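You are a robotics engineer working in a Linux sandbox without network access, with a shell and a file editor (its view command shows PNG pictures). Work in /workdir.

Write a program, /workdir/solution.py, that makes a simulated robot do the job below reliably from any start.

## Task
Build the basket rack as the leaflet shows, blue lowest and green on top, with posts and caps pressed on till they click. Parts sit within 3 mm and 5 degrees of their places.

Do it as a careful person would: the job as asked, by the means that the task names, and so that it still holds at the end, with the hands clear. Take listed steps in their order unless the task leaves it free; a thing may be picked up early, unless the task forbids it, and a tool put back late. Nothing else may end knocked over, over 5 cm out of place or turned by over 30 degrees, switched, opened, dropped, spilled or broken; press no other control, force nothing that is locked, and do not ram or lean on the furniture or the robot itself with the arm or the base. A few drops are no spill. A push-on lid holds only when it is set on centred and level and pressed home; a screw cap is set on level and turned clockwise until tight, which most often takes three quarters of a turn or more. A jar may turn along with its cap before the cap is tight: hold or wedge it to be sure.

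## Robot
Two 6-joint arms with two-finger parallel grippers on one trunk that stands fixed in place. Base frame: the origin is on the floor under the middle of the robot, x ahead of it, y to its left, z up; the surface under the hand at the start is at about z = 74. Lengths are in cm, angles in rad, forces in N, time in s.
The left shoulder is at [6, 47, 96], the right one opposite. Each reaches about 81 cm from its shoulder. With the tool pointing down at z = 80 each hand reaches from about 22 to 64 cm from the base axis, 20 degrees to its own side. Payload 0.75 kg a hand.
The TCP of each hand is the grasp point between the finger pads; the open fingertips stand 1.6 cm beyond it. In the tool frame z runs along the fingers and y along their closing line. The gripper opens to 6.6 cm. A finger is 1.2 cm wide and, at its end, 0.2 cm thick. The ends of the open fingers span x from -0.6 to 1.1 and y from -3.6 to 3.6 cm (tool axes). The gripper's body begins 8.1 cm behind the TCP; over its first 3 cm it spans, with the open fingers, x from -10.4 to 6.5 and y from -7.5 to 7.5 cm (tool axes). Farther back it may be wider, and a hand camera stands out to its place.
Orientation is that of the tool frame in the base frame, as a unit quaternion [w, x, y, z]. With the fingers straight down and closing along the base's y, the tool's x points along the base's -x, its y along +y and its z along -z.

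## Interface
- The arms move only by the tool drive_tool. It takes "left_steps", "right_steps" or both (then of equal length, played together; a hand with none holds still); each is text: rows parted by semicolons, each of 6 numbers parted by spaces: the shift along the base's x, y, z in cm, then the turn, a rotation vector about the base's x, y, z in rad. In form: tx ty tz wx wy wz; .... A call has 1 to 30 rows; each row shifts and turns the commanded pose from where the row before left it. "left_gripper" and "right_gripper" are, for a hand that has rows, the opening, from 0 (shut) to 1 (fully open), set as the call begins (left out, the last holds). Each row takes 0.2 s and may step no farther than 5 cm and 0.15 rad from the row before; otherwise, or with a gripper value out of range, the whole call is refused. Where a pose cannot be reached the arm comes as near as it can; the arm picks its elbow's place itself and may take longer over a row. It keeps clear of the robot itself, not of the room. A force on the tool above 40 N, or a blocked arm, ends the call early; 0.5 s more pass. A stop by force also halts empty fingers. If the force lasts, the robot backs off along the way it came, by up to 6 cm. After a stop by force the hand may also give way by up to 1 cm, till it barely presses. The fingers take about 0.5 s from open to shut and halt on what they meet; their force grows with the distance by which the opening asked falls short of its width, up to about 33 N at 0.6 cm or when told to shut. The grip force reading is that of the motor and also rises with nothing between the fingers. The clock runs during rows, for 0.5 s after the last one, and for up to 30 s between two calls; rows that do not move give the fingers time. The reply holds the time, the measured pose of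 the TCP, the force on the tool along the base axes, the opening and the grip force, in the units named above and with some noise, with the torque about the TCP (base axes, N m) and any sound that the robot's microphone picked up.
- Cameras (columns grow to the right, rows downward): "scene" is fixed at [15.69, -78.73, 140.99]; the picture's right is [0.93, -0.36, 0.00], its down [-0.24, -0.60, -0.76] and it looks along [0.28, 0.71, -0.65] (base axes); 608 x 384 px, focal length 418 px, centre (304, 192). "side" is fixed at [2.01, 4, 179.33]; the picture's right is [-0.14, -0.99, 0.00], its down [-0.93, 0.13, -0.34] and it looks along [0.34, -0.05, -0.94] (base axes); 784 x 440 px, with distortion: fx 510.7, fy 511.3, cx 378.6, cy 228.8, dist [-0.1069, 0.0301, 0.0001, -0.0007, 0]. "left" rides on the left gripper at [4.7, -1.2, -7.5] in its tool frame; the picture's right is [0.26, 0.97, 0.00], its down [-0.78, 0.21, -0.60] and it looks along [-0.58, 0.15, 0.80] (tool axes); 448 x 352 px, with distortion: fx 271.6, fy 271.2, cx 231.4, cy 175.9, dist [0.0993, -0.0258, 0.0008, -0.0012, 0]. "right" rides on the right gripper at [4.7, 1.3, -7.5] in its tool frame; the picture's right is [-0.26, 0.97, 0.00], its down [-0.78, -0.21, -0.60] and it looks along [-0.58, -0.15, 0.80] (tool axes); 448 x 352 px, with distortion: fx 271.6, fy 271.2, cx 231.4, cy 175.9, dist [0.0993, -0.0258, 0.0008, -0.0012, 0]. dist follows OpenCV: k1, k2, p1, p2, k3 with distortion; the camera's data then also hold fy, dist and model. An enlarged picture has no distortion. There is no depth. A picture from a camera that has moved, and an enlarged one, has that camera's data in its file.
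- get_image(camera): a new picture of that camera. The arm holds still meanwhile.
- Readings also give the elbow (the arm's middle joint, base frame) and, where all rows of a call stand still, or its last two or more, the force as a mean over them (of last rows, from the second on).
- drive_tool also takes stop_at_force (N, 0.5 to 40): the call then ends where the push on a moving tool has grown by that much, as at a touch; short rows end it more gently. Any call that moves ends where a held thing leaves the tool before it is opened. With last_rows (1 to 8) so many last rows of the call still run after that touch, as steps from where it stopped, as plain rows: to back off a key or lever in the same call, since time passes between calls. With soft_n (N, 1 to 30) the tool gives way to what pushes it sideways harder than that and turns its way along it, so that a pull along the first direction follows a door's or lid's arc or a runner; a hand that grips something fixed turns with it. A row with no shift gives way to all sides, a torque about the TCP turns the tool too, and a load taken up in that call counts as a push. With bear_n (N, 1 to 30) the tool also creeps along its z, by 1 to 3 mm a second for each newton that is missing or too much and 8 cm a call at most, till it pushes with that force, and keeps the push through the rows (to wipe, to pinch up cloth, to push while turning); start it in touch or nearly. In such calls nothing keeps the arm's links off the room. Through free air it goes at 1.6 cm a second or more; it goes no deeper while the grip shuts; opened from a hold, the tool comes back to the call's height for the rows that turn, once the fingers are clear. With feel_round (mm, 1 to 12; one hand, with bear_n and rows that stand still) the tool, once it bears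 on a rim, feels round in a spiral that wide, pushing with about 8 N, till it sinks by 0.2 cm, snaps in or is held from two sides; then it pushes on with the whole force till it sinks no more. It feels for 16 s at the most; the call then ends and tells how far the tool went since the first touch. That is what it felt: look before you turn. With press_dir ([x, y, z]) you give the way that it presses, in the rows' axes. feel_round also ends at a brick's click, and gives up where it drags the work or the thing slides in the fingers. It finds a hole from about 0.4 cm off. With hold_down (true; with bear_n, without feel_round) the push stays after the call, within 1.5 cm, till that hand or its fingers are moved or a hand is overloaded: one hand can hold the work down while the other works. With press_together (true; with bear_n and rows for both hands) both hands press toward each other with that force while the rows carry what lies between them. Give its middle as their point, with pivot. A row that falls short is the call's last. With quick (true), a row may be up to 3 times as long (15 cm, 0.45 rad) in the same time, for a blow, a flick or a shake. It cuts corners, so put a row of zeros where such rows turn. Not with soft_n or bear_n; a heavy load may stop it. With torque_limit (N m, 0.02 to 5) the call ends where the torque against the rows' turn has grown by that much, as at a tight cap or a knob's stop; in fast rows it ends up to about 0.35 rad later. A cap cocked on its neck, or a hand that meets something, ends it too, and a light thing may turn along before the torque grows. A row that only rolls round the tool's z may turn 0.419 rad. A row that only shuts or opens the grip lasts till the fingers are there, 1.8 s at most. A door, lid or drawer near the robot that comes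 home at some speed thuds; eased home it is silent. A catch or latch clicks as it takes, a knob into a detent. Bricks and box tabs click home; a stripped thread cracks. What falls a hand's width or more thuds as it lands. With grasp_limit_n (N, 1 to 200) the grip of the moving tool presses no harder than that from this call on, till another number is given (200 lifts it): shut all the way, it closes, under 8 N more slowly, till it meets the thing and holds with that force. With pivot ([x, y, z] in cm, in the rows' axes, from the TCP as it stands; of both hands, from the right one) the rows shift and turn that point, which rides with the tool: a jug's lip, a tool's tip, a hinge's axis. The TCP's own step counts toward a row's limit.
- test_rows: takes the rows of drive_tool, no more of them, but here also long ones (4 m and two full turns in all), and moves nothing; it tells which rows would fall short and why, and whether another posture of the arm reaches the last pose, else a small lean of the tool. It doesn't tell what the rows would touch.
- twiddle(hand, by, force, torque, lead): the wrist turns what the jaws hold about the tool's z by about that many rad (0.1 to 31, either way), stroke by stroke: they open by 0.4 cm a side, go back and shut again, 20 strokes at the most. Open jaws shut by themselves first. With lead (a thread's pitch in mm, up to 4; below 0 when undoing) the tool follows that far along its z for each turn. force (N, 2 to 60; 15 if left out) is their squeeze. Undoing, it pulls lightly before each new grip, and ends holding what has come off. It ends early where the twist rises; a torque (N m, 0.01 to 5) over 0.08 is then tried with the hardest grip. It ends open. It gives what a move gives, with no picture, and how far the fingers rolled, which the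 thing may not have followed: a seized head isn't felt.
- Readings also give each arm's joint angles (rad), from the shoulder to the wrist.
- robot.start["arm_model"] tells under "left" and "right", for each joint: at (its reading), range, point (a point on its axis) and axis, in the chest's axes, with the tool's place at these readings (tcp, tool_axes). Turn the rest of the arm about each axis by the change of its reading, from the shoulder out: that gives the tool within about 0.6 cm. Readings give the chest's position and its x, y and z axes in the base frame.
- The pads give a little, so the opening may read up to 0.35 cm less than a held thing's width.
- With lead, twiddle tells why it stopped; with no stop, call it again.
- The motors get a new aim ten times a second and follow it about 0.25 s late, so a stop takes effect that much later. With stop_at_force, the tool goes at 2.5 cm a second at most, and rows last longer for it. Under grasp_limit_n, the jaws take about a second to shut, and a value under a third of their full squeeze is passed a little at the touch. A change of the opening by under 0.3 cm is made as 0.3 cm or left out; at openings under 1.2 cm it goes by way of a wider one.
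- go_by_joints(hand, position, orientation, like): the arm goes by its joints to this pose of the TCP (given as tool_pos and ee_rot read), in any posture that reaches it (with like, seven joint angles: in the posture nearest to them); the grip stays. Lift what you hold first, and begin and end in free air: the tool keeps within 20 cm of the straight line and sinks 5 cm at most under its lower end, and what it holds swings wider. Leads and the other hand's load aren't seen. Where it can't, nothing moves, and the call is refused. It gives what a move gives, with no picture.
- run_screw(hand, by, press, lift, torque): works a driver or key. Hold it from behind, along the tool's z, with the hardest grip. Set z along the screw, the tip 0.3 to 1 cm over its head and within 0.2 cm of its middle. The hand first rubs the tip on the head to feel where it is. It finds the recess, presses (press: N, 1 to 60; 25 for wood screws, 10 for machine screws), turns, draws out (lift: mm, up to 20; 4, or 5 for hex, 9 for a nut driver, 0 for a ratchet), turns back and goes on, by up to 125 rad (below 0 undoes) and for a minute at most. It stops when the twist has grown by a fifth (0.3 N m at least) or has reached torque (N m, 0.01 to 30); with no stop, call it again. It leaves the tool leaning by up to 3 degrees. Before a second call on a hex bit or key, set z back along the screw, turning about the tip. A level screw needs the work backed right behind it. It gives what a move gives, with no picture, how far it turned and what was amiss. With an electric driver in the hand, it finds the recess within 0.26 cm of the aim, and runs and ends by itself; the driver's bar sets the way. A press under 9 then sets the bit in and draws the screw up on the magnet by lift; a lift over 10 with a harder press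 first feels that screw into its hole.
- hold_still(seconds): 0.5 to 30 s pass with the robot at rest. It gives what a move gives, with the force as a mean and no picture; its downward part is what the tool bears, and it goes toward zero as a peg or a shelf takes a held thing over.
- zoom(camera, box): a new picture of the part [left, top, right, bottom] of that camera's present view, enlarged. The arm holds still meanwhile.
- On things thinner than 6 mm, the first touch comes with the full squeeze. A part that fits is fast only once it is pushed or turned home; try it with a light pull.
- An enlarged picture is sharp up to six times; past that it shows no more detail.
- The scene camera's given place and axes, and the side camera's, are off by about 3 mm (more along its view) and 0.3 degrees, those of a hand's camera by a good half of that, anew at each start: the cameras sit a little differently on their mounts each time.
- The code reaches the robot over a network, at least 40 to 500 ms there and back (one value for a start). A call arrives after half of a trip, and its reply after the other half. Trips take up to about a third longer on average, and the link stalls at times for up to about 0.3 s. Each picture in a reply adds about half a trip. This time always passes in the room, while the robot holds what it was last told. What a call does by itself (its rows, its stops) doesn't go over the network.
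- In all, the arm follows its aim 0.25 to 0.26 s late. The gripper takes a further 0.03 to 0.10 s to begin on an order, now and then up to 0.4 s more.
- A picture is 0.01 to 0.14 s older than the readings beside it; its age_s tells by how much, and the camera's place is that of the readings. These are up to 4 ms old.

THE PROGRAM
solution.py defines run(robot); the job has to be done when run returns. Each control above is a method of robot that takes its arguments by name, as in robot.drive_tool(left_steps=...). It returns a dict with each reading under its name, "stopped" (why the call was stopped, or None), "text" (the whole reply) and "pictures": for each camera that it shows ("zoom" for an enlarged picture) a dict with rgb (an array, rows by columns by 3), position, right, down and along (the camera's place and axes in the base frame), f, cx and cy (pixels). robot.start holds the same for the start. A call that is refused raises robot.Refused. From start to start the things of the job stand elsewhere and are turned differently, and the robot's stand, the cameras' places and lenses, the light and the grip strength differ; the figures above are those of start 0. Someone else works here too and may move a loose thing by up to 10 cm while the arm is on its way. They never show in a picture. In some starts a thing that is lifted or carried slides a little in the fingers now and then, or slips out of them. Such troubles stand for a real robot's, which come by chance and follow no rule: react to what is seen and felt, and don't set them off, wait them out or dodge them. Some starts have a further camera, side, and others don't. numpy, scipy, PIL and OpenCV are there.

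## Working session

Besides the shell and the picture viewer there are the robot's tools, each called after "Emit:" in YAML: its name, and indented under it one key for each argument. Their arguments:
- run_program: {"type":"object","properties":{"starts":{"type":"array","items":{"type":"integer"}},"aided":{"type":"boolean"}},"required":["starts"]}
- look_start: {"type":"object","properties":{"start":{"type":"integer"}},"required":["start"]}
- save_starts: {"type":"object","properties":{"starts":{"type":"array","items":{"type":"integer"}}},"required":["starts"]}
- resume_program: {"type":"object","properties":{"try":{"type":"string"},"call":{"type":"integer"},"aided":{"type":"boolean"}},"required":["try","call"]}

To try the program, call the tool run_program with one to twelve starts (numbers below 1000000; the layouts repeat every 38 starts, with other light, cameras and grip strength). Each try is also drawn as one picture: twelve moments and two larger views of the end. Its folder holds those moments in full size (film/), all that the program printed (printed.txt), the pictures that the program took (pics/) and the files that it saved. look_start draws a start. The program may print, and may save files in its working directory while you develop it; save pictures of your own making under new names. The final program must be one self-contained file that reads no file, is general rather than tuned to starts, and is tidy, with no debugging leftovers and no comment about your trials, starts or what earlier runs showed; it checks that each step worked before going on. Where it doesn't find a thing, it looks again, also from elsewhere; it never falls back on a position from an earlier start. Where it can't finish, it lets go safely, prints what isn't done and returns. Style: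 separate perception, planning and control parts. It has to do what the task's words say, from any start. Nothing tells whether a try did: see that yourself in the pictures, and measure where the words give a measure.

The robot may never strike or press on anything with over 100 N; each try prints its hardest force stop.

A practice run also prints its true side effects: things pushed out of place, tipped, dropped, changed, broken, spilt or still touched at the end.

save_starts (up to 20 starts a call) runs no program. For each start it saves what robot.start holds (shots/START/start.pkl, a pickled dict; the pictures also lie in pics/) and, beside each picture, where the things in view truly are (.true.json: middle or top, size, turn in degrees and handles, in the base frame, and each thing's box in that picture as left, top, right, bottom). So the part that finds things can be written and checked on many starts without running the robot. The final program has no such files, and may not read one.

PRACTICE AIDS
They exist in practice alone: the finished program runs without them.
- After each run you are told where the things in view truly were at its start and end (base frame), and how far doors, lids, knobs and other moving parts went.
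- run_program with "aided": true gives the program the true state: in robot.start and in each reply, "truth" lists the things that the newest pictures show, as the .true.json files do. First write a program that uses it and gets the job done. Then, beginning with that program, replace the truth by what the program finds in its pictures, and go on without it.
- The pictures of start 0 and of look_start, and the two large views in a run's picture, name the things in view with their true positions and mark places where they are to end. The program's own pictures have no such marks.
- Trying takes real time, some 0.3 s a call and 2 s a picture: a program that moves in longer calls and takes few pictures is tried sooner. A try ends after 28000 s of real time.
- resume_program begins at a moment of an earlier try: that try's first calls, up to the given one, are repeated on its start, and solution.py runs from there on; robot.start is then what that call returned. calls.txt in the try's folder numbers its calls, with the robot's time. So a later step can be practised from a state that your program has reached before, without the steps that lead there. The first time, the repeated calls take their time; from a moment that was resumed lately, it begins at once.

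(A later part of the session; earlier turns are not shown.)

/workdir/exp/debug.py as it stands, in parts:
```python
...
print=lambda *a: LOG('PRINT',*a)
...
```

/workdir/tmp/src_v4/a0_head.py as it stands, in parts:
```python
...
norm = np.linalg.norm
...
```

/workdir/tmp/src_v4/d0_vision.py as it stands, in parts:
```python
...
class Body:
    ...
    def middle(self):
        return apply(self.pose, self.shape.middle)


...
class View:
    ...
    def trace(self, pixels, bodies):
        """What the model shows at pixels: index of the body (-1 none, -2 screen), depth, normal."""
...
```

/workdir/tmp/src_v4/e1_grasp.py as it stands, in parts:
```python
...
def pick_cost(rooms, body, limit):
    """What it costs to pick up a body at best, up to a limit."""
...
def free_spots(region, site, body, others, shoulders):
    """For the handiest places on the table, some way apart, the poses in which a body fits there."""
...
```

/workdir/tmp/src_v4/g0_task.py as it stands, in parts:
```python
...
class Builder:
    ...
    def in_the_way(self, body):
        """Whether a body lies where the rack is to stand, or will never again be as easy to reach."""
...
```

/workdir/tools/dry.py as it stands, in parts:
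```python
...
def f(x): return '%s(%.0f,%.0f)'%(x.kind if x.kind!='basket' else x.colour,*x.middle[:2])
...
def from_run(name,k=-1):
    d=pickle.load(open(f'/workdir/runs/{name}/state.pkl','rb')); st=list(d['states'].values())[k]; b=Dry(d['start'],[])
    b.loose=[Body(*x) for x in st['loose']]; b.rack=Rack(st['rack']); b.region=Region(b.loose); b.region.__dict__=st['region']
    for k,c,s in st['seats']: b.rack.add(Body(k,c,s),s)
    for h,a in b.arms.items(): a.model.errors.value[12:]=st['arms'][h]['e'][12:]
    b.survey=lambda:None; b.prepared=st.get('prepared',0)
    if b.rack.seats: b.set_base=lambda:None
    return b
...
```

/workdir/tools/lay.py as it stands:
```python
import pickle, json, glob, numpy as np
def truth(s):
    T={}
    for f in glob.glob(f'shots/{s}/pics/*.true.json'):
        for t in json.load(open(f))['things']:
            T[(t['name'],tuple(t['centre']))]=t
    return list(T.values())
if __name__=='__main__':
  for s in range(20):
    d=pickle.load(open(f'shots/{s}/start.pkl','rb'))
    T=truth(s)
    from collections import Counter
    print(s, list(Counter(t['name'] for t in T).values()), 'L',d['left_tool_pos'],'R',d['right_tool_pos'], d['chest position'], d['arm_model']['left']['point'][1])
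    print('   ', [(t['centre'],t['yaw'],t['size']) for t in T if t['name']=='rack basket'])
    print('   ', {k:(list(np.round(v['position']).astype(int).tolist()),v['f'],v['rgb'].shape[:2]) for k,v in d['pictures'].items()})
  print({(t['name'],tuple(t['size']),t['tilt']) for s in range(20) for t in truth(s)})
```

Emit:
run_program:
  starts: [3,12,13,14,15,16,17,18,19,38,40,43]
  aided: true

```text
start 3: the program ran to its end; ended at 1053 s after 843 calls; force stops 0; side effects: none; picture: runs/017_start3/film.png
truly, at the start (base frame, cm): rack basket middle [55.0, 0.8, 76.8], turned -59.0 degrees; rack basket middle [54.0, 32.0, 76.8], turned -90.0 degrees; rack basket middle [61.8, -24.6, 76.8], turned 0.0 degrees; basket divider middle [34.1, -0.2, 76.0], turned -66.0 degrees; hook-on cup middle [30.8, 29.7, 76.5], turned -13.0 degrees; hook-on cup middle [46.0, -30.9, 76.5], turned 0.0 degrees; rack post middle [52.6, 49.6, 75.0], turned -63.0 degrees; rack post middle [33.8, 10.8, 75.0], turned 141.0 degrees; rack post middle [39.1, 21.5, 75.0], turned -82.0 degrees; rack post middle [39.0, 44.7, 75.0], turned -109.0 degrees; rack post middle [33.9, -20.0, 75.0], turned 8.0 degrees; rack post middle [35.2, -39.8, 75.0], turned 103.0 degrees; rack post middle [36.0, -26.6, 75.0], turned -39.0 degrees; rack post middle [56.9, -38.9, 75.0], turned -61.0 degrees; corner cap middle [40.4, 33.6, 75.2], turned 63.0 degrees; corner cap middle [29.5, -11.9, 75.2], turned 171.0 degrees
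truly, at the end (base frame, cm): rack basket middle [35.8, 2.1, 76.9], turned -91.0 degrees; rack basket middle [35.8, 2.1, 88.4], turned -91.0 degrees; rack basket middle [35.8, 2.2, 99.9], turned 89.0 degrees; basket divider middle [35.8, 2.2, 99.4], turned 179.0 degrees; hook-on cup middle [36.0, 13.7, 99.3], turned 179.0 degrees; hook-on cup middle [35.7, -9.2, 99.3], turned -1.0 degrees; rack post middle [29.6, 11.6, 94.1], turned -146.0 degrees; rack post middle [29.3, -7.2, 82.6], turned 70.0 degrees; rack post middle [42.4, 11.5, 94.1], turned 60.0 degrees; rack post middle [42.3, 11.4, 82.6], turned 90.0 degrees; rack post middle [29.5, 11.6, 82.6], turned -77.0 degrees; rack post middle [42.1, -7.4, 82.6], turned -76.0 degrees; rack post middle [42.1, -7.3, 94.1], turned -60.0 degrees; rack post middle [29.3, -7.2, 94.1], turned 150.0 degrees; corner cap middle [42.4, 11.5, 102.7], turned -65.0 degrees; corner cap middle [29.3, -7.1, 102.7], turned -175.0 degrees

start 12: the program ran to its end; ended at 995 s after 751 calls; force stops 0; side effects: none; picture: runs/017_start12/film.png
truly, at the start (base frame, cm): rack basket middle [56.6, 12.0, 76.8], turned 6.0 degrees; rack basket middle [59.0, 38.1, 76.8], turned 81.0 degrees; rack basket middle [56.7, -25.0, 76.8], turned -88.0 degrees; basket divider middle [30.3, 1.9, 76.0], turned -79.0 degrees; hook-on cup middle [31.6, 28.5, 76.5], turned -180.0 degrees; hook-on cup middle [40.4, -5.1, 76.5], turned 115.0 degrees; rack post middle [39.3, 36.0, 75.0], turned 157.0 degrees; rack post middle [44.3, 49.3, 75.0], turned 92.0 degrees; rack post middle [34.7, 46.0, 75.0], turned 96.0 degrees; rack post middle [36.0, 16.2, 75.0], turned -43.0 degrees; rack post middle [33.0, -18.2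, 75.0], turned -10.0 degrees; rack post middle [54.2, -4.0, 75.0], turned 29.0 degrees; rack post middle [41.9, -21.4, 75.0], turned 151.0 degrees; rack post middle [29.9, -24.3, 75.0], turned -73.0 degrees; corner cap middle [38.7, 26.4, 75.2], turned 127.0 degrees; corner cap middle [41.7, 9.0, 75.2], turned 118.0 degrees
truly, at the end (base frame, cm): rack basket middle [36.1, -0.6, 76.9], turned -89.0 degrees; rack basket middle [36.2, -0.6, 88.4], turned 91.0 degrees; rack basket middle [36.2, -0.7, 99.9], turned -89.0 degrees; basket divider middle [47.5, -41.7, 76.0], turned 0.0 degrees; hook-on cup middle [31.6, 28.5, 76.5], turned -180.0 degrees; hook-on cup middle [41.4, -31.3, 76.5], turned 120.0 degrees; rack post middle [42.4, 8.9, 94.1], turned 61.0 degrees; rack post middle [42.3, 9.0, 82.6], turned 61.0 degrees; rack post middle [29.5, 8.6, 82.6], turned 62.0 degrees; rack post middle [29.6, 8.6, 94.1], turned -159.0 degrees; rack post middle [30.0, -10.1, 82.6], turned -70.0 degrees; rack post middle [42.8, -9.9, 94.1], turned 140.0 degrees; rack post middle [42.8, -9.8, 82.6], turned -75.0 degrees; rack post middle [30.0, -10.2, 94.1], turned 162.0 degrees; corner cap middle [42.4, 8.9, 102.7], turned -49.0 degrees; corner cap middle [44.5, 27.3, 75.2], turned 133.0 degrees

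start 13: the program ran to its end; ended at 1012 s after 954 calls; force stops 0; side effects: none; picture: runs/017_start13/film.png
truly, at the start (base frame, cm): rack basket middle [49.7, -3.8, 76.8], turned 86.0 degrees; rack basket middle [48.4, 26.4, 76.8], turned 90.0 degrees; rack basket middle [57.7, -38.0, 76.8], turned 57.0 degrees; basket divider middle [22.9, -1.6, 76.0], turned -80.0 degrees; hook-on cup middle [34.0, 22.0, 76.5], turned -80.0 degrees; hook-on cup middle [34.3, -26.7, 76.5], turned -145.0 degrees; rack post middle [29.1, -12.1, 75.0], turned -118.0 degrees; rack post middle [36.0, 31.2, 75.0], turned -84.0 degrees; rack post middle [34.9, 11.6, 75.0], turned 136.0 degrees; rack post middle [28.8, 39.5, 75.0], turned 121.0 degrees; rack post middle [33.2, -54.4, 75.0], turned -17.0 degrees; rack post middle [34.8, -1.0, 75.0], turned 21.0 degrees; rack post middle [55.5, -20.5, 75.0], turned 61.0 degrees; rack post middle [37.9, -45.0, 75.0], turned 131.0 degrees; corner cap middle [27.2, 16.9, 75.2], turned 17.0 degrees; corner cap middle [35.2, -17.2, 75.2], turned 79.0 degrees
truly, at the end (base frame, cm): rack basket middle [37.7, 0.0, 76.9], turned 91.0 degrees; rack basket middle [37.7, 0.0, 88.4], turned 91.0 degrees; rack basket middle [37.7, -0.1, 99.9], turned 90.0 degrees; basket divider middle [37.6, 0.0, 99.4], turned 0.0 degrees; hook-on cup middle [37.7, 11.4, 99.3], turned -180.0 degrees; hook-on cup middle [37.7, -11.5, 99.3], turned 0.0 degrees; rack post middle [44.2, -9.4, 94.1], turned -70.0 degrees; rack post middle [31.2, 9.3, 82.6], turned 106.0 degrees; rack post middle [44.0, 9.4, 82.6], turned 88.0 degrees; rack post middle [44.0, 9.4, 94.1], turned 60.0 degrees; rack post middle [31.4, -9.5, 94.1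], turned 136.0 degrees; rack post middle [31.4, -9.5, 82.6], turned -32.0 degrees; rack post middle [31.2, 9.3, 94.1], turned -134.0 degrees; rack post middle [44.2, -9.4, 82.6], turned -61.0 degrees; corner cap middle [44.1, 9.4, 102.7], turned 147.0 degrees; corner cap middle [31.4, -9.5, 102.7], turned 103.0 degrees

start 14: the program ran to its end; ended at 1111 s after 946 calls; force stops 0; side effects: none; picture: runs/017_start14/film.png
truly, at the start (base frame, cm): rack basket middle [56.1, 11.9, 76.8], turned 178.0 degrees; rack basket middle [54.8, 43.9, 76.8], turned 152.0 degrees; rack basket middle [69.4, -27.5, 76.8], turned 91.0 degrees; basket divider middle [36.9, 20.8, 76.0], turned 149.0 degrees; hook-on cup middle [35.5, 30.3, 76.5], turned 116.0 degrees; hook-on cup middle [31.9, -14.4, 76.5], turned -19.0 degrees; rack post middle [37.8, -5.2, 75.0], turned 74.0 degrees; rack post middle [30.2, 3.8, 75.0], turned 162.0 degrees; rack post middle [35.3, 12.6, 75.0], turned 26.0 degrees; rack post middle [57.4, 24.8, 75.0], turned -82.0 degrees; rack post middle [45.0, -19.3, 75.0], turned -97.0 degrees; rack post middle [61.6, -4.5, 75.0], turned 10.0 degrees; rack post middle [32.4, -31.6, 75.0], turned -45.0 degrees; rack post middle [44.5, -3.0, 75.0], turned -118.0 degrees; corner cap middle [42.1, 13.4, 75.2], turned 174.0 degrees; corner cap middle [52.9, -9.1, 75.2], turned -25.0 degrees
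truly, at the end (base frame, cm): rack basket middle [37.1, -0.8, 76.9], turned 79.0 degrees; rack basket middle [37.1, -0.8, 88.4], turned 79.0 degrees; rack basket middle [37.1, -0.9, 99.9], turned 79.0 degrees; basket divider middle [37.1, -0.9, 99.4], turned -11.0 degrees; hook-on cup middle [39.3, 10.4, 99.3], turned 169.0 degrees; hook-on cup middle [35.1, -12.2, 99.3], turned -11.0 degrees; rack post middle [29.0, -8.9, 94.1], turned -81.0 degrees; rack post middle [41.6, -11.3, 94.1], turned -49.0 degrees; rack post middle [45.1, 7.2, 82.6], turned 77.0 degrees; rack post middle [45.1, 7.2, 94.1], turned 65.0 degrees; rack post middle [32.5, 9.6, 82.6], turned -70.0 degrees; rack post middle [32.5, 9.6, 94.1], turned -136.0 degrees; rack post middle [29.0, -8.9, 82.6], turned -86.0 degrees; rack post middle [41.6, -11.2, 82.6], turned -42.0 degrees; corner cap middle [45.1, 7.1, 102.7], turned -99.0 degrees; corner cap middle [29.0, -8.9, 102.7], turned 42.0 degrees

start 15: the program ran to its end; ended at 1042 s after 1006 calls; force stops 0; side effects: none; picture: runs/017_start15/film.png
truly, at the start (base frame, cm): rack basket middle [51.2, -5.5, 76.8], turned -89.0 degrees; rack basket middle [54.1, 22.8, 76.8], turned 92.0 degrees; rack basket middle [61.0, -42.7, 76.8], turned 63.0 degrees; basket divider middle [34.3, -8.9, 76.0], turned 7.0 degrees; hook-on cup middle [32.1, 33.7, 76.5], turned -86.0 degrees; hook-on cup middle [40.7, -37.0, 76.5], turned 135.0 degrees; rack post middle [49.0, 37.3, 75.0], turned 165.0 degrees; rack post middle [35.5, -1.2, 75.0], turned -179.0 degrees; rack post middle [39.8, 24.2, 75.0], turned -154.0 degrees; rack post middle [31.6, 19.3, 75.0], turned -107.0 degrees; rack post middle [39.6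, -16.0, 75.0], turned 104.0 degrees; rack post middle [35.3, -51.4, 75.0], turned 36.0 degrees; rack post middle [42.6, -49.2, 75.0], turned -88.0 degrees; rack post middle [59.7, -20.5, 75.0], turned 162.0 degrees; corner cap middle [46.6, -20.9, 75.2], turned -175.0 degrees; corner cap middle [27.3, 1.8, 75.2], turned -110.0 degrees
truly, at the end (base frame, cm): rack basket middle [38.8, -0.5, 76.9], turned -89.0 degrees; rack basket middle [38.9, -0.6, 88.4], turned 91.0 degrees; rack basket middle [38.9, -0.6, 99.9], turned 91.0 degrees; basket divider middle [38.9, -0.6, 99.4], turned -179.0 degrees; hook-on cup middle [38.8, 10.8, 99.3], turned -179.0 degrees; hook-on cup middle [39.1, -12.1, 99.3], turned 1.0 degrees; rack post middle [45.1, 9.0, 94.1], turned 76.0 degrees; rack post middle [45.4, -9.8, 94.1], turned -48.0 degrees; rack post middle [45.0, 9.0, 82.6], turned 107.0 degrees; rack post middle [32.2, 8.8, 82.6], turned 61.0 degrees; rack post middle [32.3, 8.7, 94.1], turned -161.0 degrees; rack post middle [32.6, -10.1, 94.1], turned -59.0 degrees; rack post middle [45.4, -9.8, 82.6], turned 152.0 degrees; corner cap middle [45.5, -9.9, 102.7], turned -141.0 degrees; corner cap middle [32.3, 8.7, 102.7], turned -147.0 degrees; corner cap middle [32.7, -10.1, 102.7], turned 125.0 degrees

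start 16: the program ran to its end; ended at 1213 s after 947 calls; force stops 0; side effects: none; picture: runs/017_start16/film.png
truly, at the start (base frame, cm): rack basket middle [55.0, -3.6, 76.8], turned -134.0 degrees; rack basket middle [53.1, 33.1, 76.8], turned 4.0 degrees; rack basket middle [62.4, -33.3, 76.8], turned -96.0 degrees; basket divider middle [30.1, -1.4, 76.0], turned -86.0 degrees; hook-on cup middle [31.6, 25.0, 76.5], turned -155.0 degrees; hook-on cup middle [47.5, -28.1, 76.5], turned 179.0 degrees; rack post middle [37.1, 36.9, 75.0], turned 93.0 degrees; rack post middle [38.1, -3.3, 75.0], turned -134.0 degrees; rack post middle [50.8, 14.2, 75.0], turned -162.0 degrees; rack post middle [60.1, 14.2, 75.0], turned -128.0 degrees; rack post middle [30.8, -32.6, 75.0], turned 169.0 degrees; rack post middle [44.8, -49.4, 75.0], turned 18.0 degrees; rack post middle [32.1, -22.1, 75.0], turned 61.0 degrees; rack post middle [34.4, -37.5, 75.0], turned -85.0 degrees; corner cap middle [31.5, -14.6, 75.2], turned 59.0 degrees; corner cap middle [28.4, 35.9, 75.2], turned 62.0 degrees
truly, at the end (base frame, cm): rack basket middle [37.5, -1.8, 76.9], turned -99.0 degrees; rack basket middle [37.5, -1.9, 88.4], turned -99.0 degrees; rack basket middle [37.5, -1.9, 99.9], turned -99.0 degrees; basket divider middle [37.5, -1.9, 99.4], turned 171.0 degrees; hook-on cup middle [39.4, 9.4, 99.3], turned 171.0 degrees; hook-on cup middle [35.7, -13.2, 99.3], turned -9.0 degrees; rack post middle [42.3, -12.1, 82.6], turned -33.0 degrees; rack post middle [32.7, 8.5, 82.6], turned 50.0 degrees; rack post middle [32.7, 8.5, 94.1], turned -66.0 degrees; rack post middle [29.7, -10.1, 82.6], turned -80.0 degrees; rack post middle [29.6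, -10.1, 94.1], turned 144.0 degrees; rack post middle [45.3, 6.4, 94.1], turned -69.0 degrees; rack post middle [42.3, -12.2, 94.1], turned -65.0 degrees; corner cap middle [42.3, -12.2, 102.7], turned 50.0 degrees; corner cap middle [45.3, 6.4, 102.7], turned 170.0 degrees; corner cap middle [29.7, -10.1, 102.7], turned -103.0 degrees

start 17: the program ran to its end; ended at 973 s after 904 calls; force stops 0; side effects: none; picture: runs/017_start17/film.png
truly, at the start (base frame, cm): rack basket middle [49.3, -1.1, 76.8], turned -149.0 degrees; rack basket middle [54.4, 23.8, 76.8], turned -85.0 degrees; rack basket middle [52.7, -24.4, 76.8], turned 15.0 degrees; basket divider middle [26.8, 9.2, 76.0], turned -44.0 degrees; hook-on cup middle [30.3, 18.9, 76.5], turned -94.0 degrees; hook-on cup middle [30.2, -54.6, 76.5], turned 122.0 degrees; rack post middle [38.4, 17.8, 75.0], turned -79.0 degrees; rack post middle [29.2, -11.1, 75.0], turned 156.0 degrees; rack post middle [29.3, 27.3, 75.0], turned -26.0 degrees; rack post middle [33.6, 39.2, 75.0], turned -135.0 degrees; rack post middle [36.5, -32.9, 75.0], turned 71.0 degrees; rack post middle [25.9, -18.2, 75.0], turned -152.0 degrees; rack post middle [29.8, -34.2, 75.0], turned 19.0 degrees; rack post middle [35.5, -24.0, 75.0], turned -28.0 degrees; corner cap middle [27.1, -2.1, 75.2], turned -98.0 degrees; corner cap middle [22.4, -25.0, 75.2], turned -101.0 degrees
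truly, at the end (base frame, cm): rack basket middle [40.3, -1.1, 76.9], turned -100.0 degrees; rack basket middle [40.3, -1.2, 88.4], turned -100.0 degrees; rack basket middle [40.3, -1.3, 99.9], turned 80.0 degrees; basket divider middle [40.2, -1.3, 99.4], turned -10.0 degrees; hook-on cup middle [42.3, 10.0, 99.3], turned 170.0 degrees; hook-on cup middle [38.3, -12.5, 99.3], turned -10.0 degrees; rack post middle [35.6, 9.2, 82.6], turned -144.0 degrees; rack post middle [45.0, -11.5, 82.6], turned 167.0 degrees; rack post middle [35.5, 9.2, 94.1], turned 41.0 degrees; rack post middle [32.4, -9.3, 82.6], turned -70.0 degrees; rack post middle [32.4, -9.4, 94.1], turned 156.0 degrees; rack post middle [45.0, -11.5, 94.1], turned -70.0 degrees; corner cap middle [48.2, 6.9, 102.7], turned 85.0 degrees; corner cap middle [35.5, 9.1, 102.7], turned 145.0 degrees; corner cap middle [32.4, -9.5, 102.8], turned -10.0 degrees; corner cap middle [45.0, -11.6, 102.7], turned -92.0 degrees

start 18: the program ran to its end; ended at 962 s after 894 calls; force stops 0; side effects: none; picture: runs/017_start18/film.png
truly, at the start (base frame, cm): rack basket middle [49.2, 6.5, 76.8], turned -111.0 degrees; rack basket middle [51.8, 33.5, 76.8], turned -88.0 degrees; rack basket middle [59.4, -29.9, 76.8], turned 119.0 degrees; basket divider middle [35.0, -18.9, 76.0], turned 162.0 degrees; hook-on cup middle [29.1, 8.3, 76.5], turned -117.0 degrees; hook-on cup middle [40.6, -32.1, 76.5], turned 158.0 degrees; rack post middle [26.4, 28.6, 75.0], turned 142.0 degrees; rack post middle [33.4, 35.2, 75.0], turned 11.0 degrees; rack post middle [36.4, 26.7, 75.0], turned -59.0 degrees; rack post middle [32.0, 16.2, 75.0], turned -40.0 degrees; rack post middle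 [64.2, -10.0, 75.0], turned 119.0 degrees; rack post middle [28.9, -39.4, 75.0], turned -95.0 degrees; rack post middle [26.3, -33.6, 75.0], turned 16.0 degrees; rack post middle [43.8, -45.3, 75.0], turned 98.0 degrees; corner cap middle [25.0, 19.0, 75.2], turned -75.0 degrees; corner cap middle [38.9, -12.3, 75.2], turned 53.0 degrees
truly, at the end (base frame, cm): rack basket middle [32.8, -0.3, 76.9], turned -78.0 degrees; rack basket middle [32.9, -0.4, 88.4], turned -78.0 degrees; rack basket middle [32.9, -0.4, 99.9], turned 102.0 degrees; basket divider middle [32.9, -0.5, 99.4], turned 12.0 degrees; hook-on cup middle [30.6, 10.8, 99.3], turned -168.0 degrees; hook-on cup middle [35.2, -11.7, 99.3], turned 12.0 degrees; rack post middle [37.3, 10.1, 94.1], turned 57.0 degrees; rack post middle [24.7, 7.6, 82.6], turned 71.0 degrees; rack post middle [24.7, 7.5, 94.1], turned -139.0 degrees; rack post middle [37.2, 10.2, 82.6], turned 51.0 degrees; rack post middle [28.5, -10.9, 94.1], turned 112.0 degrees; rack post middle [28.5, -10.8, 82.6], turned -106.0 degrees; rack post middle [41.0, -8.3, 94.1], turned -61.0 degrees; rack post middle [41.0, -8.3, 82.6], turned -94.0 degrees; corner cap middle [37.3, 10.0, 102.7], turned -18.0 degrees; corner cap middle [28.5, -10.9, 102.7], turned -91.0 degrees

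start 19: the program ran to its end; ended at 897 s after 793 calls; force stops 0; side effects: none; picture: runs/017_start19/film.png
truly, at the start (base frame, cm): rack basket middle [50.0, -0.5, 76.8], turned 0.0 degrees; rack basket middle [54.1, 35.0, 76.8], turned 101.0 degrees; rack basket middle [57.4, -27.2, 76.8], turned -8.0 degrees; basket divider middle [29.1, -12.1, 76.0], turned -78.0 degrees; hook-on cup middle [36.5, 22.2, 76.5], turned 122.0 degrees; hook-on cup middle [39.3, -37.4, 76.5], turned -107.0 degrees; rack post middle [34.7, 32.3, 75.0], turned 152.0 degrees; rack post middle [48.0, 14.4, 75.0], turned 60.0 degrees; rack post middle [32.7, 42.0, 75.0], turned -71.0 degrees; rack post middle [44.6, 50.8, 75.0], turned -148.0 degrees; rack post middle [26.0, -44.5, 75.0], turned -40.0 degrees; rack post middle [34.3, -5.5, 75.0], turned 99.0 degrees; rack post middle [37.5, -21.6, 75.0], turned -175.0 degrees; rack post middle [30.0, -34.7, 75.0], turned 55.0 degrees; corner cap middle [57.8, 11.8, 75.2], turned -156.0 degrees; corner cap middle [24.9, 34.7, 75.2], turned -136.0 degrees
truly, at the end (base frame, cm): rack basket middle [37.6, 1.4, 76.9], turned -80.0 degrees; rack basket middle [37.5, 1.4, 88.4], turned 100.0 degrees; rack basket middle [37.5, 1.3, 99.9], turned 100.0 degrees; basket divider middle [37.5, 1.3, 99.4], turned -170.0 degrees; hook-on cup middle [35.5, 12.6, 99.3], turned -170.0 degrees; hook-on cup middle [39.4, -10.0, 99.3], turned 10.0 degrees; rack post middle [42.2, 11.7, 94.1], turned 55.0 degrees; rack post middle [42.2, 11.8, 82.6], turned 85.0 degrees; rack post middle [29.6, 9.5, 94.1], turned -155.0 degrees; rack post middle [29.6, 9.5, 82.6], turned 10.0 degrees; rack post middle [45.5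, -6.8, 94.1], turned -169.0 degrees; rack post middle [32.9, -9.0, 82.6], turned -40.0 degrees; rack post middle [45.5, -6.8, 82.6], turned -95.0 degrees; rack post middle [32.9, -9.0, 94.1], turned 146.0 degrees; corner cap middle [29.6, 9.4, 102.7], turned 124.0 degrees; corner cap middle [42.2, 11.7, 102.7], turned -51.0 degrees

start 38: the program ran to its end; ended at 995 s after 848 calls; force stops 0; side effects: none; picture: runs/017_start38/film.png
truly, at the start (base frame, cm): rack basket middle [51.9, -7.0, 76.8], turned -88.0 degrees; rack basket middle [53.3, 21.3, 76.8], turned -87.0 degrees; rack basket middle [53.6, -30.4, 76.8], turned -180.0 degrees; basket divider middle [33.0, 8.3, 76.0], turned -176.0 degrees; hook-on cup middle [32.4, 22.0, 76.5], turned 3.0 degrees; hook-on cup middle [25.9, -25.5, 76.5], turned 12.0 degrees; rack post middle [37.3, 1.2, 75.0], turned -141.0 degrees; rack post middle [46.4, 38.3, 75.0], turned 58.0 degrees; rack post middle [28.6, -13.1, 75.0], turned 75.0 degrees; rack post middle [25.7, 32.7, 75.0], turned 153.0 degrees; rack post middle [31.5, -43.4, 75.0], turned -22.0 degrees; rack post middle [42.3, -42.6, 75.0], turned 163.0 degrees; rack post middle [36.7, -23.5, 75.0], turned -70.0 degrees; rack post middle [30.2, -34.5, 75.0], turned -123.0 degrees; corner cap middle [38.8, 19.8, 75.2], turned 121.0 degrees; corner cap middle [37.2, -10.3, 75.2], turned 150.0 degrees
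truly, at the end (base frame, cm): rack basket middle [37.8, 3.2, 76.9], turned -90.0 degrees; rack basket middle [37.8, 3.2, 88.4], turned -90.0 degrees; rack basket middle [37.8, 3.3, 99.9], turned -90.0 degrees; basket divider middle [37.9, 3.3, 99.4], turned -180.0 degrees; hook-on cup middle [37.7, 14.8, 99.3], turned -180.0 degrees; hook-on cup middle [37.9, -8.1, 99.3], turned 0.0 degrees; rack post middle [44.2, 12.7, 94.1], turned 71.0 degrees; rack post middle [44.1, 12.6, 82.6], turned 61.0 degrees; rack post middle [31.3, 12.5, 82.6], turned 60.0 degrees; rack post middle [31.4, 12.6, 94.1], turned 60.0 degrees; rack post middle [31.5, -6.2, 94.1], turned -30.0 degrees; rack post middle [31.5, -6.3, 82.6], turned -59.0 degrees; rack post middle [44.3, -6.2, 82.6], turned -105.0 degrees; rack post middle [44.3, -6.1, 94.1], turned -60.0 degrees; corner cap middle [44.2, 12.8, 102.7], turned -58.0 degrees; corner cap middle [31.5, -6.1, 102.7], turned 163.0 degrees

start 40: the program ran to its end; ended at 1240 s after 990 calls; force stops 0; side effects: none; picture: runs/017_start40/film.png
truly, at the start (base frame, cm): rack basket middle [56.8, -14.3, 76.8], turned -3.0 degrees; rack basket middle [52.8, 9.2, 76.8], turned -10.0 degrees; rack basket middle [66.5, -47.2, 76.8], turned 173.0 degrees; basket divider middle [31.1, -12.5, 76.0], turned -65.0 degrees; hook-on cup middle [31.6, 19.5, 76.5], turned -172.0 degrees; hook-on cup middle [32.5, -50.7, 76.5], turned -89.0 degrees; rack post middle [41.7, -13.2, 75.0], turned 103.0 degrees; rack post middle [37.4, 6.2, 75.0], turned 87.0 degrees; rack post middle [29.9, 31.6, 75.0], turned -37.0 degrees; rack post middle [39.7, 28.4, 75.0], turned -85.0 degrees; rack post middle [62.8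, -30.9, 75.0], turned 142.0 degrees; rack post middle [44.5, -46.3, 75.0], turned 3.0 degrees; rack post middle [34.0, -41.6, 75.0], turned 128.0 degrees; rack post middle [36.2, -59.4, 75.0], turned -56.0 degrees; corner cap middle [30.7, -25.1, 75.2], turned -10.0 degrees; corner cap middle [36.4, -23.2, 75.2], turned -115.0 degrees
truly, at the end (base frame, cm): rack basket middle [31.1, 2.7, 76.9], turned 90.0 degrees; rack basket middle [31.1, 2.7, 88.4], turned -90.0 degrees; rack basket middle [31.1, 2.6, 99.9], turned -90.0 degrees; basket divider middle [31.0, 2.6, 99.4], turned 0.0 degrees; hook-on cup middle [31.0, 14.1, 99.3], turned -180.0 degrees; hook-on cup middle [31.1, -8.8, 99.3], turned 0.0 degrees; rack post middle [24.7, 12.1, 94.1], turned -160.0 degrees; rack post middle [37.5, 12.1, 82.6], turned 44.0 degrees; rack post middle [37.5, 12.1, 94.1], turned -135.0 degrees; rack post middle [24.7, 12.1, 82.6], turned 74.0 degrees; rack post middle [37.6, -6.7, 82.6], turned -46.0 degrees; rack post middle [24.7, -6.7, 94.1], turned 165.0 degrees; rack post middle [24.8, -6.7, 82.6], turned -59.0 degrees; rack post middle [37.5, -6.7, 94.1], turned -59.0 degrees; corner cap middle [24.7, 12.0, 102.7], turned 164.0 degrees; corner cap middle [37.5, 12.0, 102.7], turned 141.0 degrees

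start 43: the program ran to its end; ended at 1132 s after 941 calls; force stops 0; side effects: none; picture: runs/017_start43/film.png
truly, at the start (base frame, cm): rack basket middle [49.1, 1.0, 76.8], turned -176.0 degrees; rack basket middle [53.4, 34.3, 76.8], turned -89.0 degrees; rack basket middle [58.7, -40.0, 76.8], turned 110.0 degrees; basket divider middle [32.5, 7.0, 76.0], turned -71.0 degrees; hook-on cup middle [33.7, 22.0, 76.5], turned 84.0 degrees; hook-on cup middle [30.0, -11.3, 76.5], turned 29.0 degrees; rack post middle [67.2, 21.6, 75.0], turned 94.0 degrees; rack post middle [35.4, 33.2, 75.0], turned -91.0 degrees; rack post middle [28.3, 37.7, 75.0], turned 11.0 degrees; rack post middle [45.5, 15.2, 75.0], turned -13.0 degrees; rack post middle [33.2, -40.0, 75.0], turned -35.0 degrees; rack post middle [43.2, -25.4, 75.0], turned 66.0 degrees; rack post middle [59.9, -22.7, 75.0], turned 9.0 degrees; rack post middle [33.0, -21.6, 75.0], turned 26.0 degrees; corner cap middle [28.2, 45.0, 75.2], turned -140.0 degrees; corner cap middle [46.9, -13.1, 75.2], turned 22.0 degrees
truly, at the end (base frame, cm): rack basket middle [34.3, 0.4, 76.9], turned 78.0 degrees; rack basket middle [34.3, 0.5, 88.4], turned -102.0 degrees; rack basket middle [34.3, 0.5, 99.9], turned 78.0 degrees; basket divider middle [34.4, 0.5, 99.4], turned -12.0 degrees; hook-on cup middle [36.7, 11.7, 99.3], turned 168.0 degrees; hook-on cup middle [31.9, -10.7, 99.3], turned -12.0 degrees; rack post middle [29.9, 11.0, 94.1], turned -121.0 degrees; rack post middle [42.5, 8.3, 82.6], turned 49.0 degrees; rack post middle [29.9, 10.9, 82.6], turned 18.0 degrees; rack post middle [42.5, 8.4, 94.1], turned 63.0 degrees; rack post middle [38.6, -10.0,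 94.1], turned -58.0 degrees; rack post middle [38.6, -10.1, 82.6], turned -88.0 degrees; rack post middle [26.1, -7.4, 94.1], turned -17.0 degrees; rack post middle [26.0, -7.5, 82.6], turned -72.0 degrees; corner cap middle [42.5, 8.4, 102.7], turned -20.0 degrees; corner cap middle [30.0, 11.1, 102.7], turned -37.0 degrees
```

```bash
cd /workdir; for d in runs/017_*; do echo "$d snaps $(grep -c 'heard: snap' $d/trace.txt) $(grep JUDGE $d/trace.txt | cut -d' ' -f3- | cut -c1-140)"; grep "PRINT\|FAILED" $d/trace.txt | cut -c1-110; grep REPLY $d/trace.txt | grep -v "heard: snap" | cut -c1-200 | head -3; done
```

```text
runs/017_start12 snaps 10 c38] JUDGE 16 FAIL ['divider 485.6mm 1deg tilt0', 'cap 332.6mm 0deg tilt0', 'cup 301.8mm 119deg tilt0']
[124 172s c11] PRINT Setback: the fingers shut to 0.00 cm on the cap
[666 860s c34] PRINT Setback: no grasp on the cap is in reach
[680 885s c34] PRINT Setback: no grasp on the cap is in reach
[695 909s c35] PRINT Setback: no grasp on the cap is in reach
[710 932s c36] PRINT Setback: no grasp on the cap is in reach
[725 956s c37] PRINT Setback: no grasp on the cap is in reach
[740 980s c37] PRINT Setback: no grasp on the cap is in reach
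[740 980s c37] FAILED Setback('too many setbacks')
runs/017_start13 snaps 12 c67] JUDGE 16 PASS ['post 1.5mm 0deg tilt0', 'post 1.5mm 0deg tilt0', 'post 1.5mm 0deg tilt0']
runs/017_start14 snaps 12 c58] JUDGE 16 PASS ['cup 2.1mm 0deg tilt2', 'post 1.6mm 0deg tilt0', 'post 1.3mm 0deg tilt0']
[130 175s c13] PRINT Setback: the fingers shut to 0.00 cm on the post
[376 459s c23] PRINT Setback: the post isn't where it was
runs/017_start15 snaps 12 c56] JUDGE 17 PASS ['post 1.8mm 0deg tilt0', 'post 1.7mm 0deg tilt0', 'basket 1.4mm 0deg tilt0']
[582 630s c29] PRINT Setback: the basket isn't where it was
runs/017_start16 snaps 12 c73] JUDGE 17 PASS ['post 1.5mm 0deg tilt0', 'post 1.3mm 0deg tilt0', 'post 1.3mm 0deg tilt0']
[176 244s c13] PRINT Setback: the post isn't where it was
[435 570s c25] PRINT Setback: the fingers shut to 0.00 cm on the post
runs/017_start17 snaps 12 c55] JUDGE 17 PASS ['basket 2.0mm 0deg tilt0', 'post 1.9mm 0deg tilt0', 'post 1.8mm 0deg tilt0']
[677 753s c33]   REPLY None ['heard: pop']
runs/017_start18 snaps 12 c75] JUDGE 16 PASS ['cap 1.7mm 0deg tilt0', 'cup 1.7mm 0deg tilt2', 'post 1.6mm 0deg tilt0']
[188 220s c17] PRINT Setback: a post seems to have been moved
[425 458s c27] PRINT Setback: the post isn't where it was
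runs/017_start19 snaps 12 c47] JUDGE 16 PASS ['post 1.4mm 0deg tilt0', 'basket 1.4mm 0deg tilt0', 'cup 1.2mm 0deg tilt2']
runs/017_start3 snaps 12 c51] JUDGE 17 PASS ['post 1.4mm 0deg tilt0', 'post 1.4mm 0deg tilt0', 'post 1.4mm 0deg tilt0']
[71 119s c11] PRINT Setback: the post isn't where it was
runs/017_start38 snaps 12 c48] JUDGE 16 PASS ['post 2.3mm 0deg tilt0', 'post 2.3mm 0deg tilt0', 'post 1.5mm 0deg tilt0']
runs/017_start40 snaps 12 c50] JUDGE 16 PASS ['post 1.5mm 0deg tilt0', 'post 1.5mm 0deg tilt0', 'cup 1.5mm 0deg tilt2']
[463 602s c23] PRINT Setback: the post doesn't click
[683 888s c31] PRINT Setback: the cap doesn't click
[459 596s c22]   REPLY None ["right hand out of reach, approached as far as the arm can: row 1 (row 1: the arm would meet the robot's body; short by 1.1 cm and 0.017 rad)"]
[460 597s c23]   REPLY None ["right hand out of reach, approached as far as the arm can: row 1 (row 1: the arm would meet the robot's body; short by 0.5 cm and 0.017 rad)"]
[461 598s c23]   REPLY None ["right hand out of reach, approached as far as the arm can: row 1 (row 1: the arm would meet the robot's body; short by 0.6 cm and 0.017 rad)"]
runs/017_start43 snaps 12 c83] JUDGE 16 PASS ['post 1.7mm 0deg tilt0', 'post 1.6mm 0deg tilt0', 'post 1.1mm 0deg tilt0']
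[482 593s c23] PRINT Setback: the post isn't where it was
[698 857s c33] PRINT Setback: the fingers shut to 0.00 cm on the cap
```

```bash
cd /workdir && cat > tools/tr.sh <<'EOF'
#!/bin/bash
# tr.sh RUN from to [grep -v pattern]
awk -F'[][ ]' -v a=$2 -v b=$3 '$2>=a && $2<=b' /workdir/runs/$1/trace.txt | grep -v "${4:-XXXX}" | sed -E 's/ [0-9]+s c[0-9]+\]/]/; s/ +/ /g; s/00000+[0-9]//g' | cut -c1-${W:-210}
EOF
chmod +x tools/tr.sh; tools/tr.sh 017_start17 655 682; echo; tools/tr.sh 017_start12 112 140 "watch"; echo; tools/tr.sh 017_start12 620 682 "nudge\|watch"
```

```text
[655] grip 2.00
[656] seat_held <0 0.2 p[ 33. -9. 104.] z[-0.1 0.2 -1. ] q[0.9 0.3 1.3 0.2 1.5 1.8] o3.9> [-9.4 6.4 27.5]
[658] watch True left [ 26.67 3.76 117.94]
[663] fit_held [0.86 0.97] scene:1.00/18 right:0.82/83 left:0.90/21 slid [-0.7 -1. -0.6 -1. 0.1 -0.3] rack [-0.4 -0.7 -0.4 3.4]
[663] seated_tool err mm/mrad [-0.1 0.4 27.6 6.1 -1. 3.7]
[668] fit_held [0.93 0.99] scene:1.00/19 right:0.91/70 left:0.90/20 slid [-0.1 -0.1 0.1 1.3 2.4 0.3] rack [-0.3 -0.3 0.1 0.6]
[668] seated_tool err mm/mrad [ 0.6 -0.2 16.4 3.8 -0.7 5.4]
[669] nudge [-0.2 0.1 -1.2 0.2 0.5 2.3] F0 [7. 8. 2.]
[670] nudge [-0.3 0.1 0.1 1.4 1.4 1.5] F0 [8. 9. 4.]
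[670] lower 0.01
[671] nudge [-0.4 -0.3 1.3 2.5 -6. -6.7] F0 [8. 9. 5.]
[672] nudge [-1. -0.1 1.2 3. -0.1 3.4] F0 [-4. -4. -2.]
[673] nudge [-0.7 -0.1 1.2 3.6 -0.9 4.8] F0 [-6. -6. -2.]
[673] lower 0.12
[674] nudge [0.4 0.4 0.3 5.1 0.2 0.8] F10 [ 2. 2. 20.]
[675] nudge [ 0.3 0.5 -1.4 4.6 0.7 -0.6] F16 [ 5. 4. 24.]
[676] REPLY None ['heard: snap']
[676] nudge [-0.3 0.2 0.3 2. 1. -3.5] F22 [ 8. 7. 33.]
[677] REPLY None ['heard: pop']
[677] nudge [ 0.1 0.1 0.9 0.8 -2.7 -4.3] F0 [-4. -4. 1.]
[677] press True
[678] grip 3.89
[679] mount
[679] make_room
[679] set_aside divider(27.0,9.3,76.0)
[679] pick T[1.6 left w0.3 sk0.0 <divider(27.0,9.3,76.0) 1.6 p[27. 9. 77.] z[ 0. 0. -1.] q[-1.1 0.6 1.8 -0. 0.8 2.8] o2.1> -> <5 0.0 p[42. 24. 77.] z[ 0. 0. -1.] q[-0.6 0.6 1.8 -0. 0.8 -0. ] o2.1>]

[112] check_on cap(44.9,27.6,75.2)
[112] set_aside cap(39.0,4.1,75.2)
[112] pick T[0.2 left w2.1 sk0.0 <cap(39.0,4.1,75.2) 0.2 p[39. 4. 76.] z[ 0. 0. -1.] q[-0.9 0.9 1.1 -0. 1.1 -0.1] o3.9> -> <0 0.0 p[42. 21. 76.] z[ 0. 0. -1.] q[-0.6 0.6 1.7 -0. 0.8 -0.1] o3.9>]
[116] check_on cap(38.9,4.2,75.2)
[122] nudge [ 0.3 -0.9 0.8 -4.6 -3.7 -0.9] F0 [-3. 4. 3.]
[123] grip 0.00
[124] grip 3.91
[124] SETBACK in pick the fingers shut to 0.00 cm on the cap
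[124] PRINT Setback: the fingers shut to 0.00 cm on the cap
[124] free_hands
[130] take_stock
[130] views_of [38.99 4.14 74. ] 1.00
[135] refit cap(38.9,4.2,75.2) [0.00 67]
[135] strays [cap(44.4,1.7,75.2)]
[135] views_of [44.45 1.7 75.22] 0.60
[139] set_base
[139] make_room
[139] set_aside cap(44.1,1.9,75.2)
[139] pick T[0.5 left w0.3 sk0.0 <blue(57.0,12.2,76.8) 0.2 p[48. 11. 77.] z[ 0. -0.3 -1. ] q[-0.6 0.8 1.3 -0.3 0.9 -2.2] o2.1> -> <0 0.1 p[36. 9. 77.] z[-0.3 0. -1. ] q[-0.8 0.8 1.3 -0.2 1.2 -0.7] o2.1>]

[623] fit_held [0.89 0.98] right:0.81/43 left:1.00/22 side:1.00/9 slid [ 0. -0. -0. -2.7 2.8 -2. ] rack [ 0.1 -0. 0.1 -0. ]
[623] seated_tool err mm/mrad [ 0.3 -0.7 15.1 1.1 -0. -7.7]
[625] lower -0.00
[626] lower 0.11
[627] REPLY None ['heard: snap']
[628] press True
[629] grip 3.96
[630] mount
[630] pick T[0.9 left w2.1 sk0.0 <cap(39.1,26.7,75.2) 0.0 p[40. 27. 76.] z[-0.4 0.1 -0.9] q[-0.5 0.8 1.5 -0.1 1.4 -0.2] o3.9> -> <0 0.6 p[ 42. 9. 103.] z[ 0.5 -0.1 -0.9] q[-0.9 0.3 1.3 0.3 1.2 2.4] o3.9>]
[633] check_on cap(39.1,26.7,75.2)
[640] grip 1.98
[641] seat_held <0 0.6 p[ 42. 9. 103.] z[ 0.5 -0.1 -0.9] q[-0.9 0.3 1.3 0.3 1.2 2.4] o3.9> [-9.4 6.4 27.5]
[648] fit_held [0.97 0.98] scene:1.00/18 right:1.00/9 left:0.96/52 slid [-0.2 -0. 0.5 -0.2 4.8 -0.1] rack [-0.2 2.2 0.3 -0.1]
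[648] seated_tool err mm/mrad [ -0.3 -2.1 27.6 -7.2 -10.2 -1. ]
[656] fit_held [0.94 0.97] scene:1.00/18 right:0.88/8 left:0.92/53 slid [ 0. -0. -0. 0.6 0.6 0.3] rack [ 0.2 0. -0.1 0.4]
[656] seated_tool err mm/mrad [ 0.3 -0.6 15.5 3.7 2.5 -3. ]
[658] lower 0.04
[661] lower 0.12
[663] REPLY None ['heard: snap']
[664] press True
[665] grip 3.89
[666] mount
[666] set_aside cap(44.1,1.9,75.2)
[666] set_aside cap(44.1,1.9,75.2)
[666] SETBACK in mount no grasp on the cap is in reach
[666] PRINT Setback: no grasp on the cap is in reach
[666] free_hands
[670] take_stock
[670] views_of [36.57 -0.29 99.89] 1.00
[675] views_of [42.68 9.08 74. ] 1.00
[680] strays []
[680] mount
[680] set_aside cap(44.5,1.5,75.2)
[680] set_aside cap(44.5,1.5,75.2)
[680] SETBACK in mount no grasp on the cap is in reach
[680] PRINT Setback: no grasp on the cap is in reach
[680] free_hands
```

```bash
cd /workdir && cat > tmp/t12.py <<'EOF'
exec(open('/workdir/tools/dry.py').read().split("if __name__")[0])
b0=from_run('017_start12',0); b=from_run('017_start12',1)
b.loose.append(next(x for x in b0.loose if x.colour=='blue')); b.rack=b0.rack
print([f(x) for x in b.loose])
cap=min(b.loose,key=lambda x:norm(x.middle[:2]-(44.1,1.9)))
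print(pick_cost(b.room,cap,18), b.in_the_way(cap))
spots=list(free_spots(b.region,b.rack.pose,cap,[o for o in b.scene if o is not cap],[a.model.shoulder for a in b.arms.values()])); print(len(spots))
print(cap.pose)
EOF
python tmp/t12.py; grep -B1 -A14 "fingers shut to 0.00 cm on the post\|PRINT Setback: the fingers shut to 0.00 cm on the cap" runs/017_start{14,16,43}/trace.txt | grep "refit\|strays" | cut -c1-120;  tools/tr.sh 017_start18 180 210 "nudge\|watch"; tools/tr.sh 017_start18 400 445 "watch"
```

```text
['blue(57,12)', 'pink(59,38)', 'green(57,-25)', 'cup(42,-31)', 'divider(48,-42)', 'post(42,-21)', 'post(55,-4)', 'cup(32,29)', 'post(40,36)', 'post(30,-24)', 'post(33,-18)', 'post(36,17)', 'post(45,50)', 'post(35,46)', 'cap(39,27)', 'cap(45,28)', 'cap(31,-31)', 'cap(44,2)', 'blue(57,12)']
18 True
26
[[-0.999 -0.044  0.    44.124]
 [-0.044  0.999  0.     1.893]
 [-0.     0.    -1.    76.43 ]
 [ 0.     0.     0.     1.   ]]
runs/017_start14/trace.txt-[140 191s c13]    refit post(30.4,4.1,75.0) [0.06 147]
runs/017_start14/trace.txt-[140 191s c14]    strays [post(34.3,0.3,75.0)]
runs/017_start16/trace.txt-[450 593s c25]    refit post(60.2,14.5,75.0) [0.23 100]
runs/017_start16/trace.txt-[450 593s c25]    refit divider(43.1,20.2,76.0) [0.68 57]
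runs/017_start16/trace.txt-[450 593s c26]    strays [post(61.7,13.2,75.0)]
runs/017_start43/trace.txt-[713 878s c33]    refit cap(51.1,-20.0,75.2) [0.00 42]
runs/017_start43/trace.txt-[713 878s c34]    strays [cap(55.0,-11.6,75.2)]
[184] check_on post(29.0,-39.5,75.0)
[188] SETBACK in pick a post seems to have been moved
[188] PRINT Setback: a post seems to have been moved
[188] free_hands
[192] take_stock
[192] views_of [32.81 -0.03 76.82] 1.00
[196] views_of [36.44 26.77 74. ] 1.00
[201] refit cap(25.1,19.0,75.2) [0.54 63]
[201] strays []
[201] mount
[201] set_aside post(29.0,-39.5,75.0)
[201] pick T[3.0 right w2.1 sk0.0 <post(29.0,-39.5,75.0) 0.1 p[ 30. -40. 76.] z[-0.3 0. -0.9] q[0.2 0.4 2.2 0.1 0.8 0.2] o3.9> -> <1 0.0 p[ 48. -38. 76.] z[-0.3 -0.2 -0.9] q[ 0.3 0.8 1.5 -0.1 1.2 -0.2] o3.9>]
[206] check_on post(29.1,-39.5,75.0)
[404] check_on post(64.4,-10.1,75.0)
[410] nudge [ 1.5 0.4 2.3 3.4 -0.4 -0.9] F0 [-0. 0. 2.]
[411] nudge [ 0.6 -0.6 -0.4 -2. 0.9 -0.3] F0 [5. 3. 3.]
[412] grip 1.06
[413] set_down <0 0.0 p[ 50. -36. 76.] z[ 0. -0. -1.] q[ 0.3 0.7 1.7 -0. 0.8 -0.2] o3.0>
[420] nudge [-1.2 0.5 -1. -0.6 7.2 -4.8] F0 [-7. -2. 4.]
[420] lower -0.06
[421] grip 3.05
[425] refit post(46.5,-38.5,75.0) [0.07 280]
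[425] SETBACK in check_on the post isn't where it was
[425] PRINT Setback: the post isn't where it was
[425] free_hands
[429] take_stock
[429] views_of [32.9 -0.19 88.4 ] 1.00
[433] views_of [ 50. -36.42 74. ] 1.00
[437] strays []
[437] mount
[437] pick T[2.5 right w2.1 sk0.0 <post(45.7,-37.8,75.0) 0.0 p[ 47. -37. 76.] z[-0.4 -0.2 -0.9] q[ 0.3 0.9 1.3 -0.1 1.4 -0.2] o3.9> -> <0 0.3 p[ 28. -10. 95.] z[ 0.7 -0.5 -0.5] q[ 1.4 0.5 1.5 -0.9 1.7 2.2] o3.9
[441] check_on post(45.7,-37.8,75.0)
```

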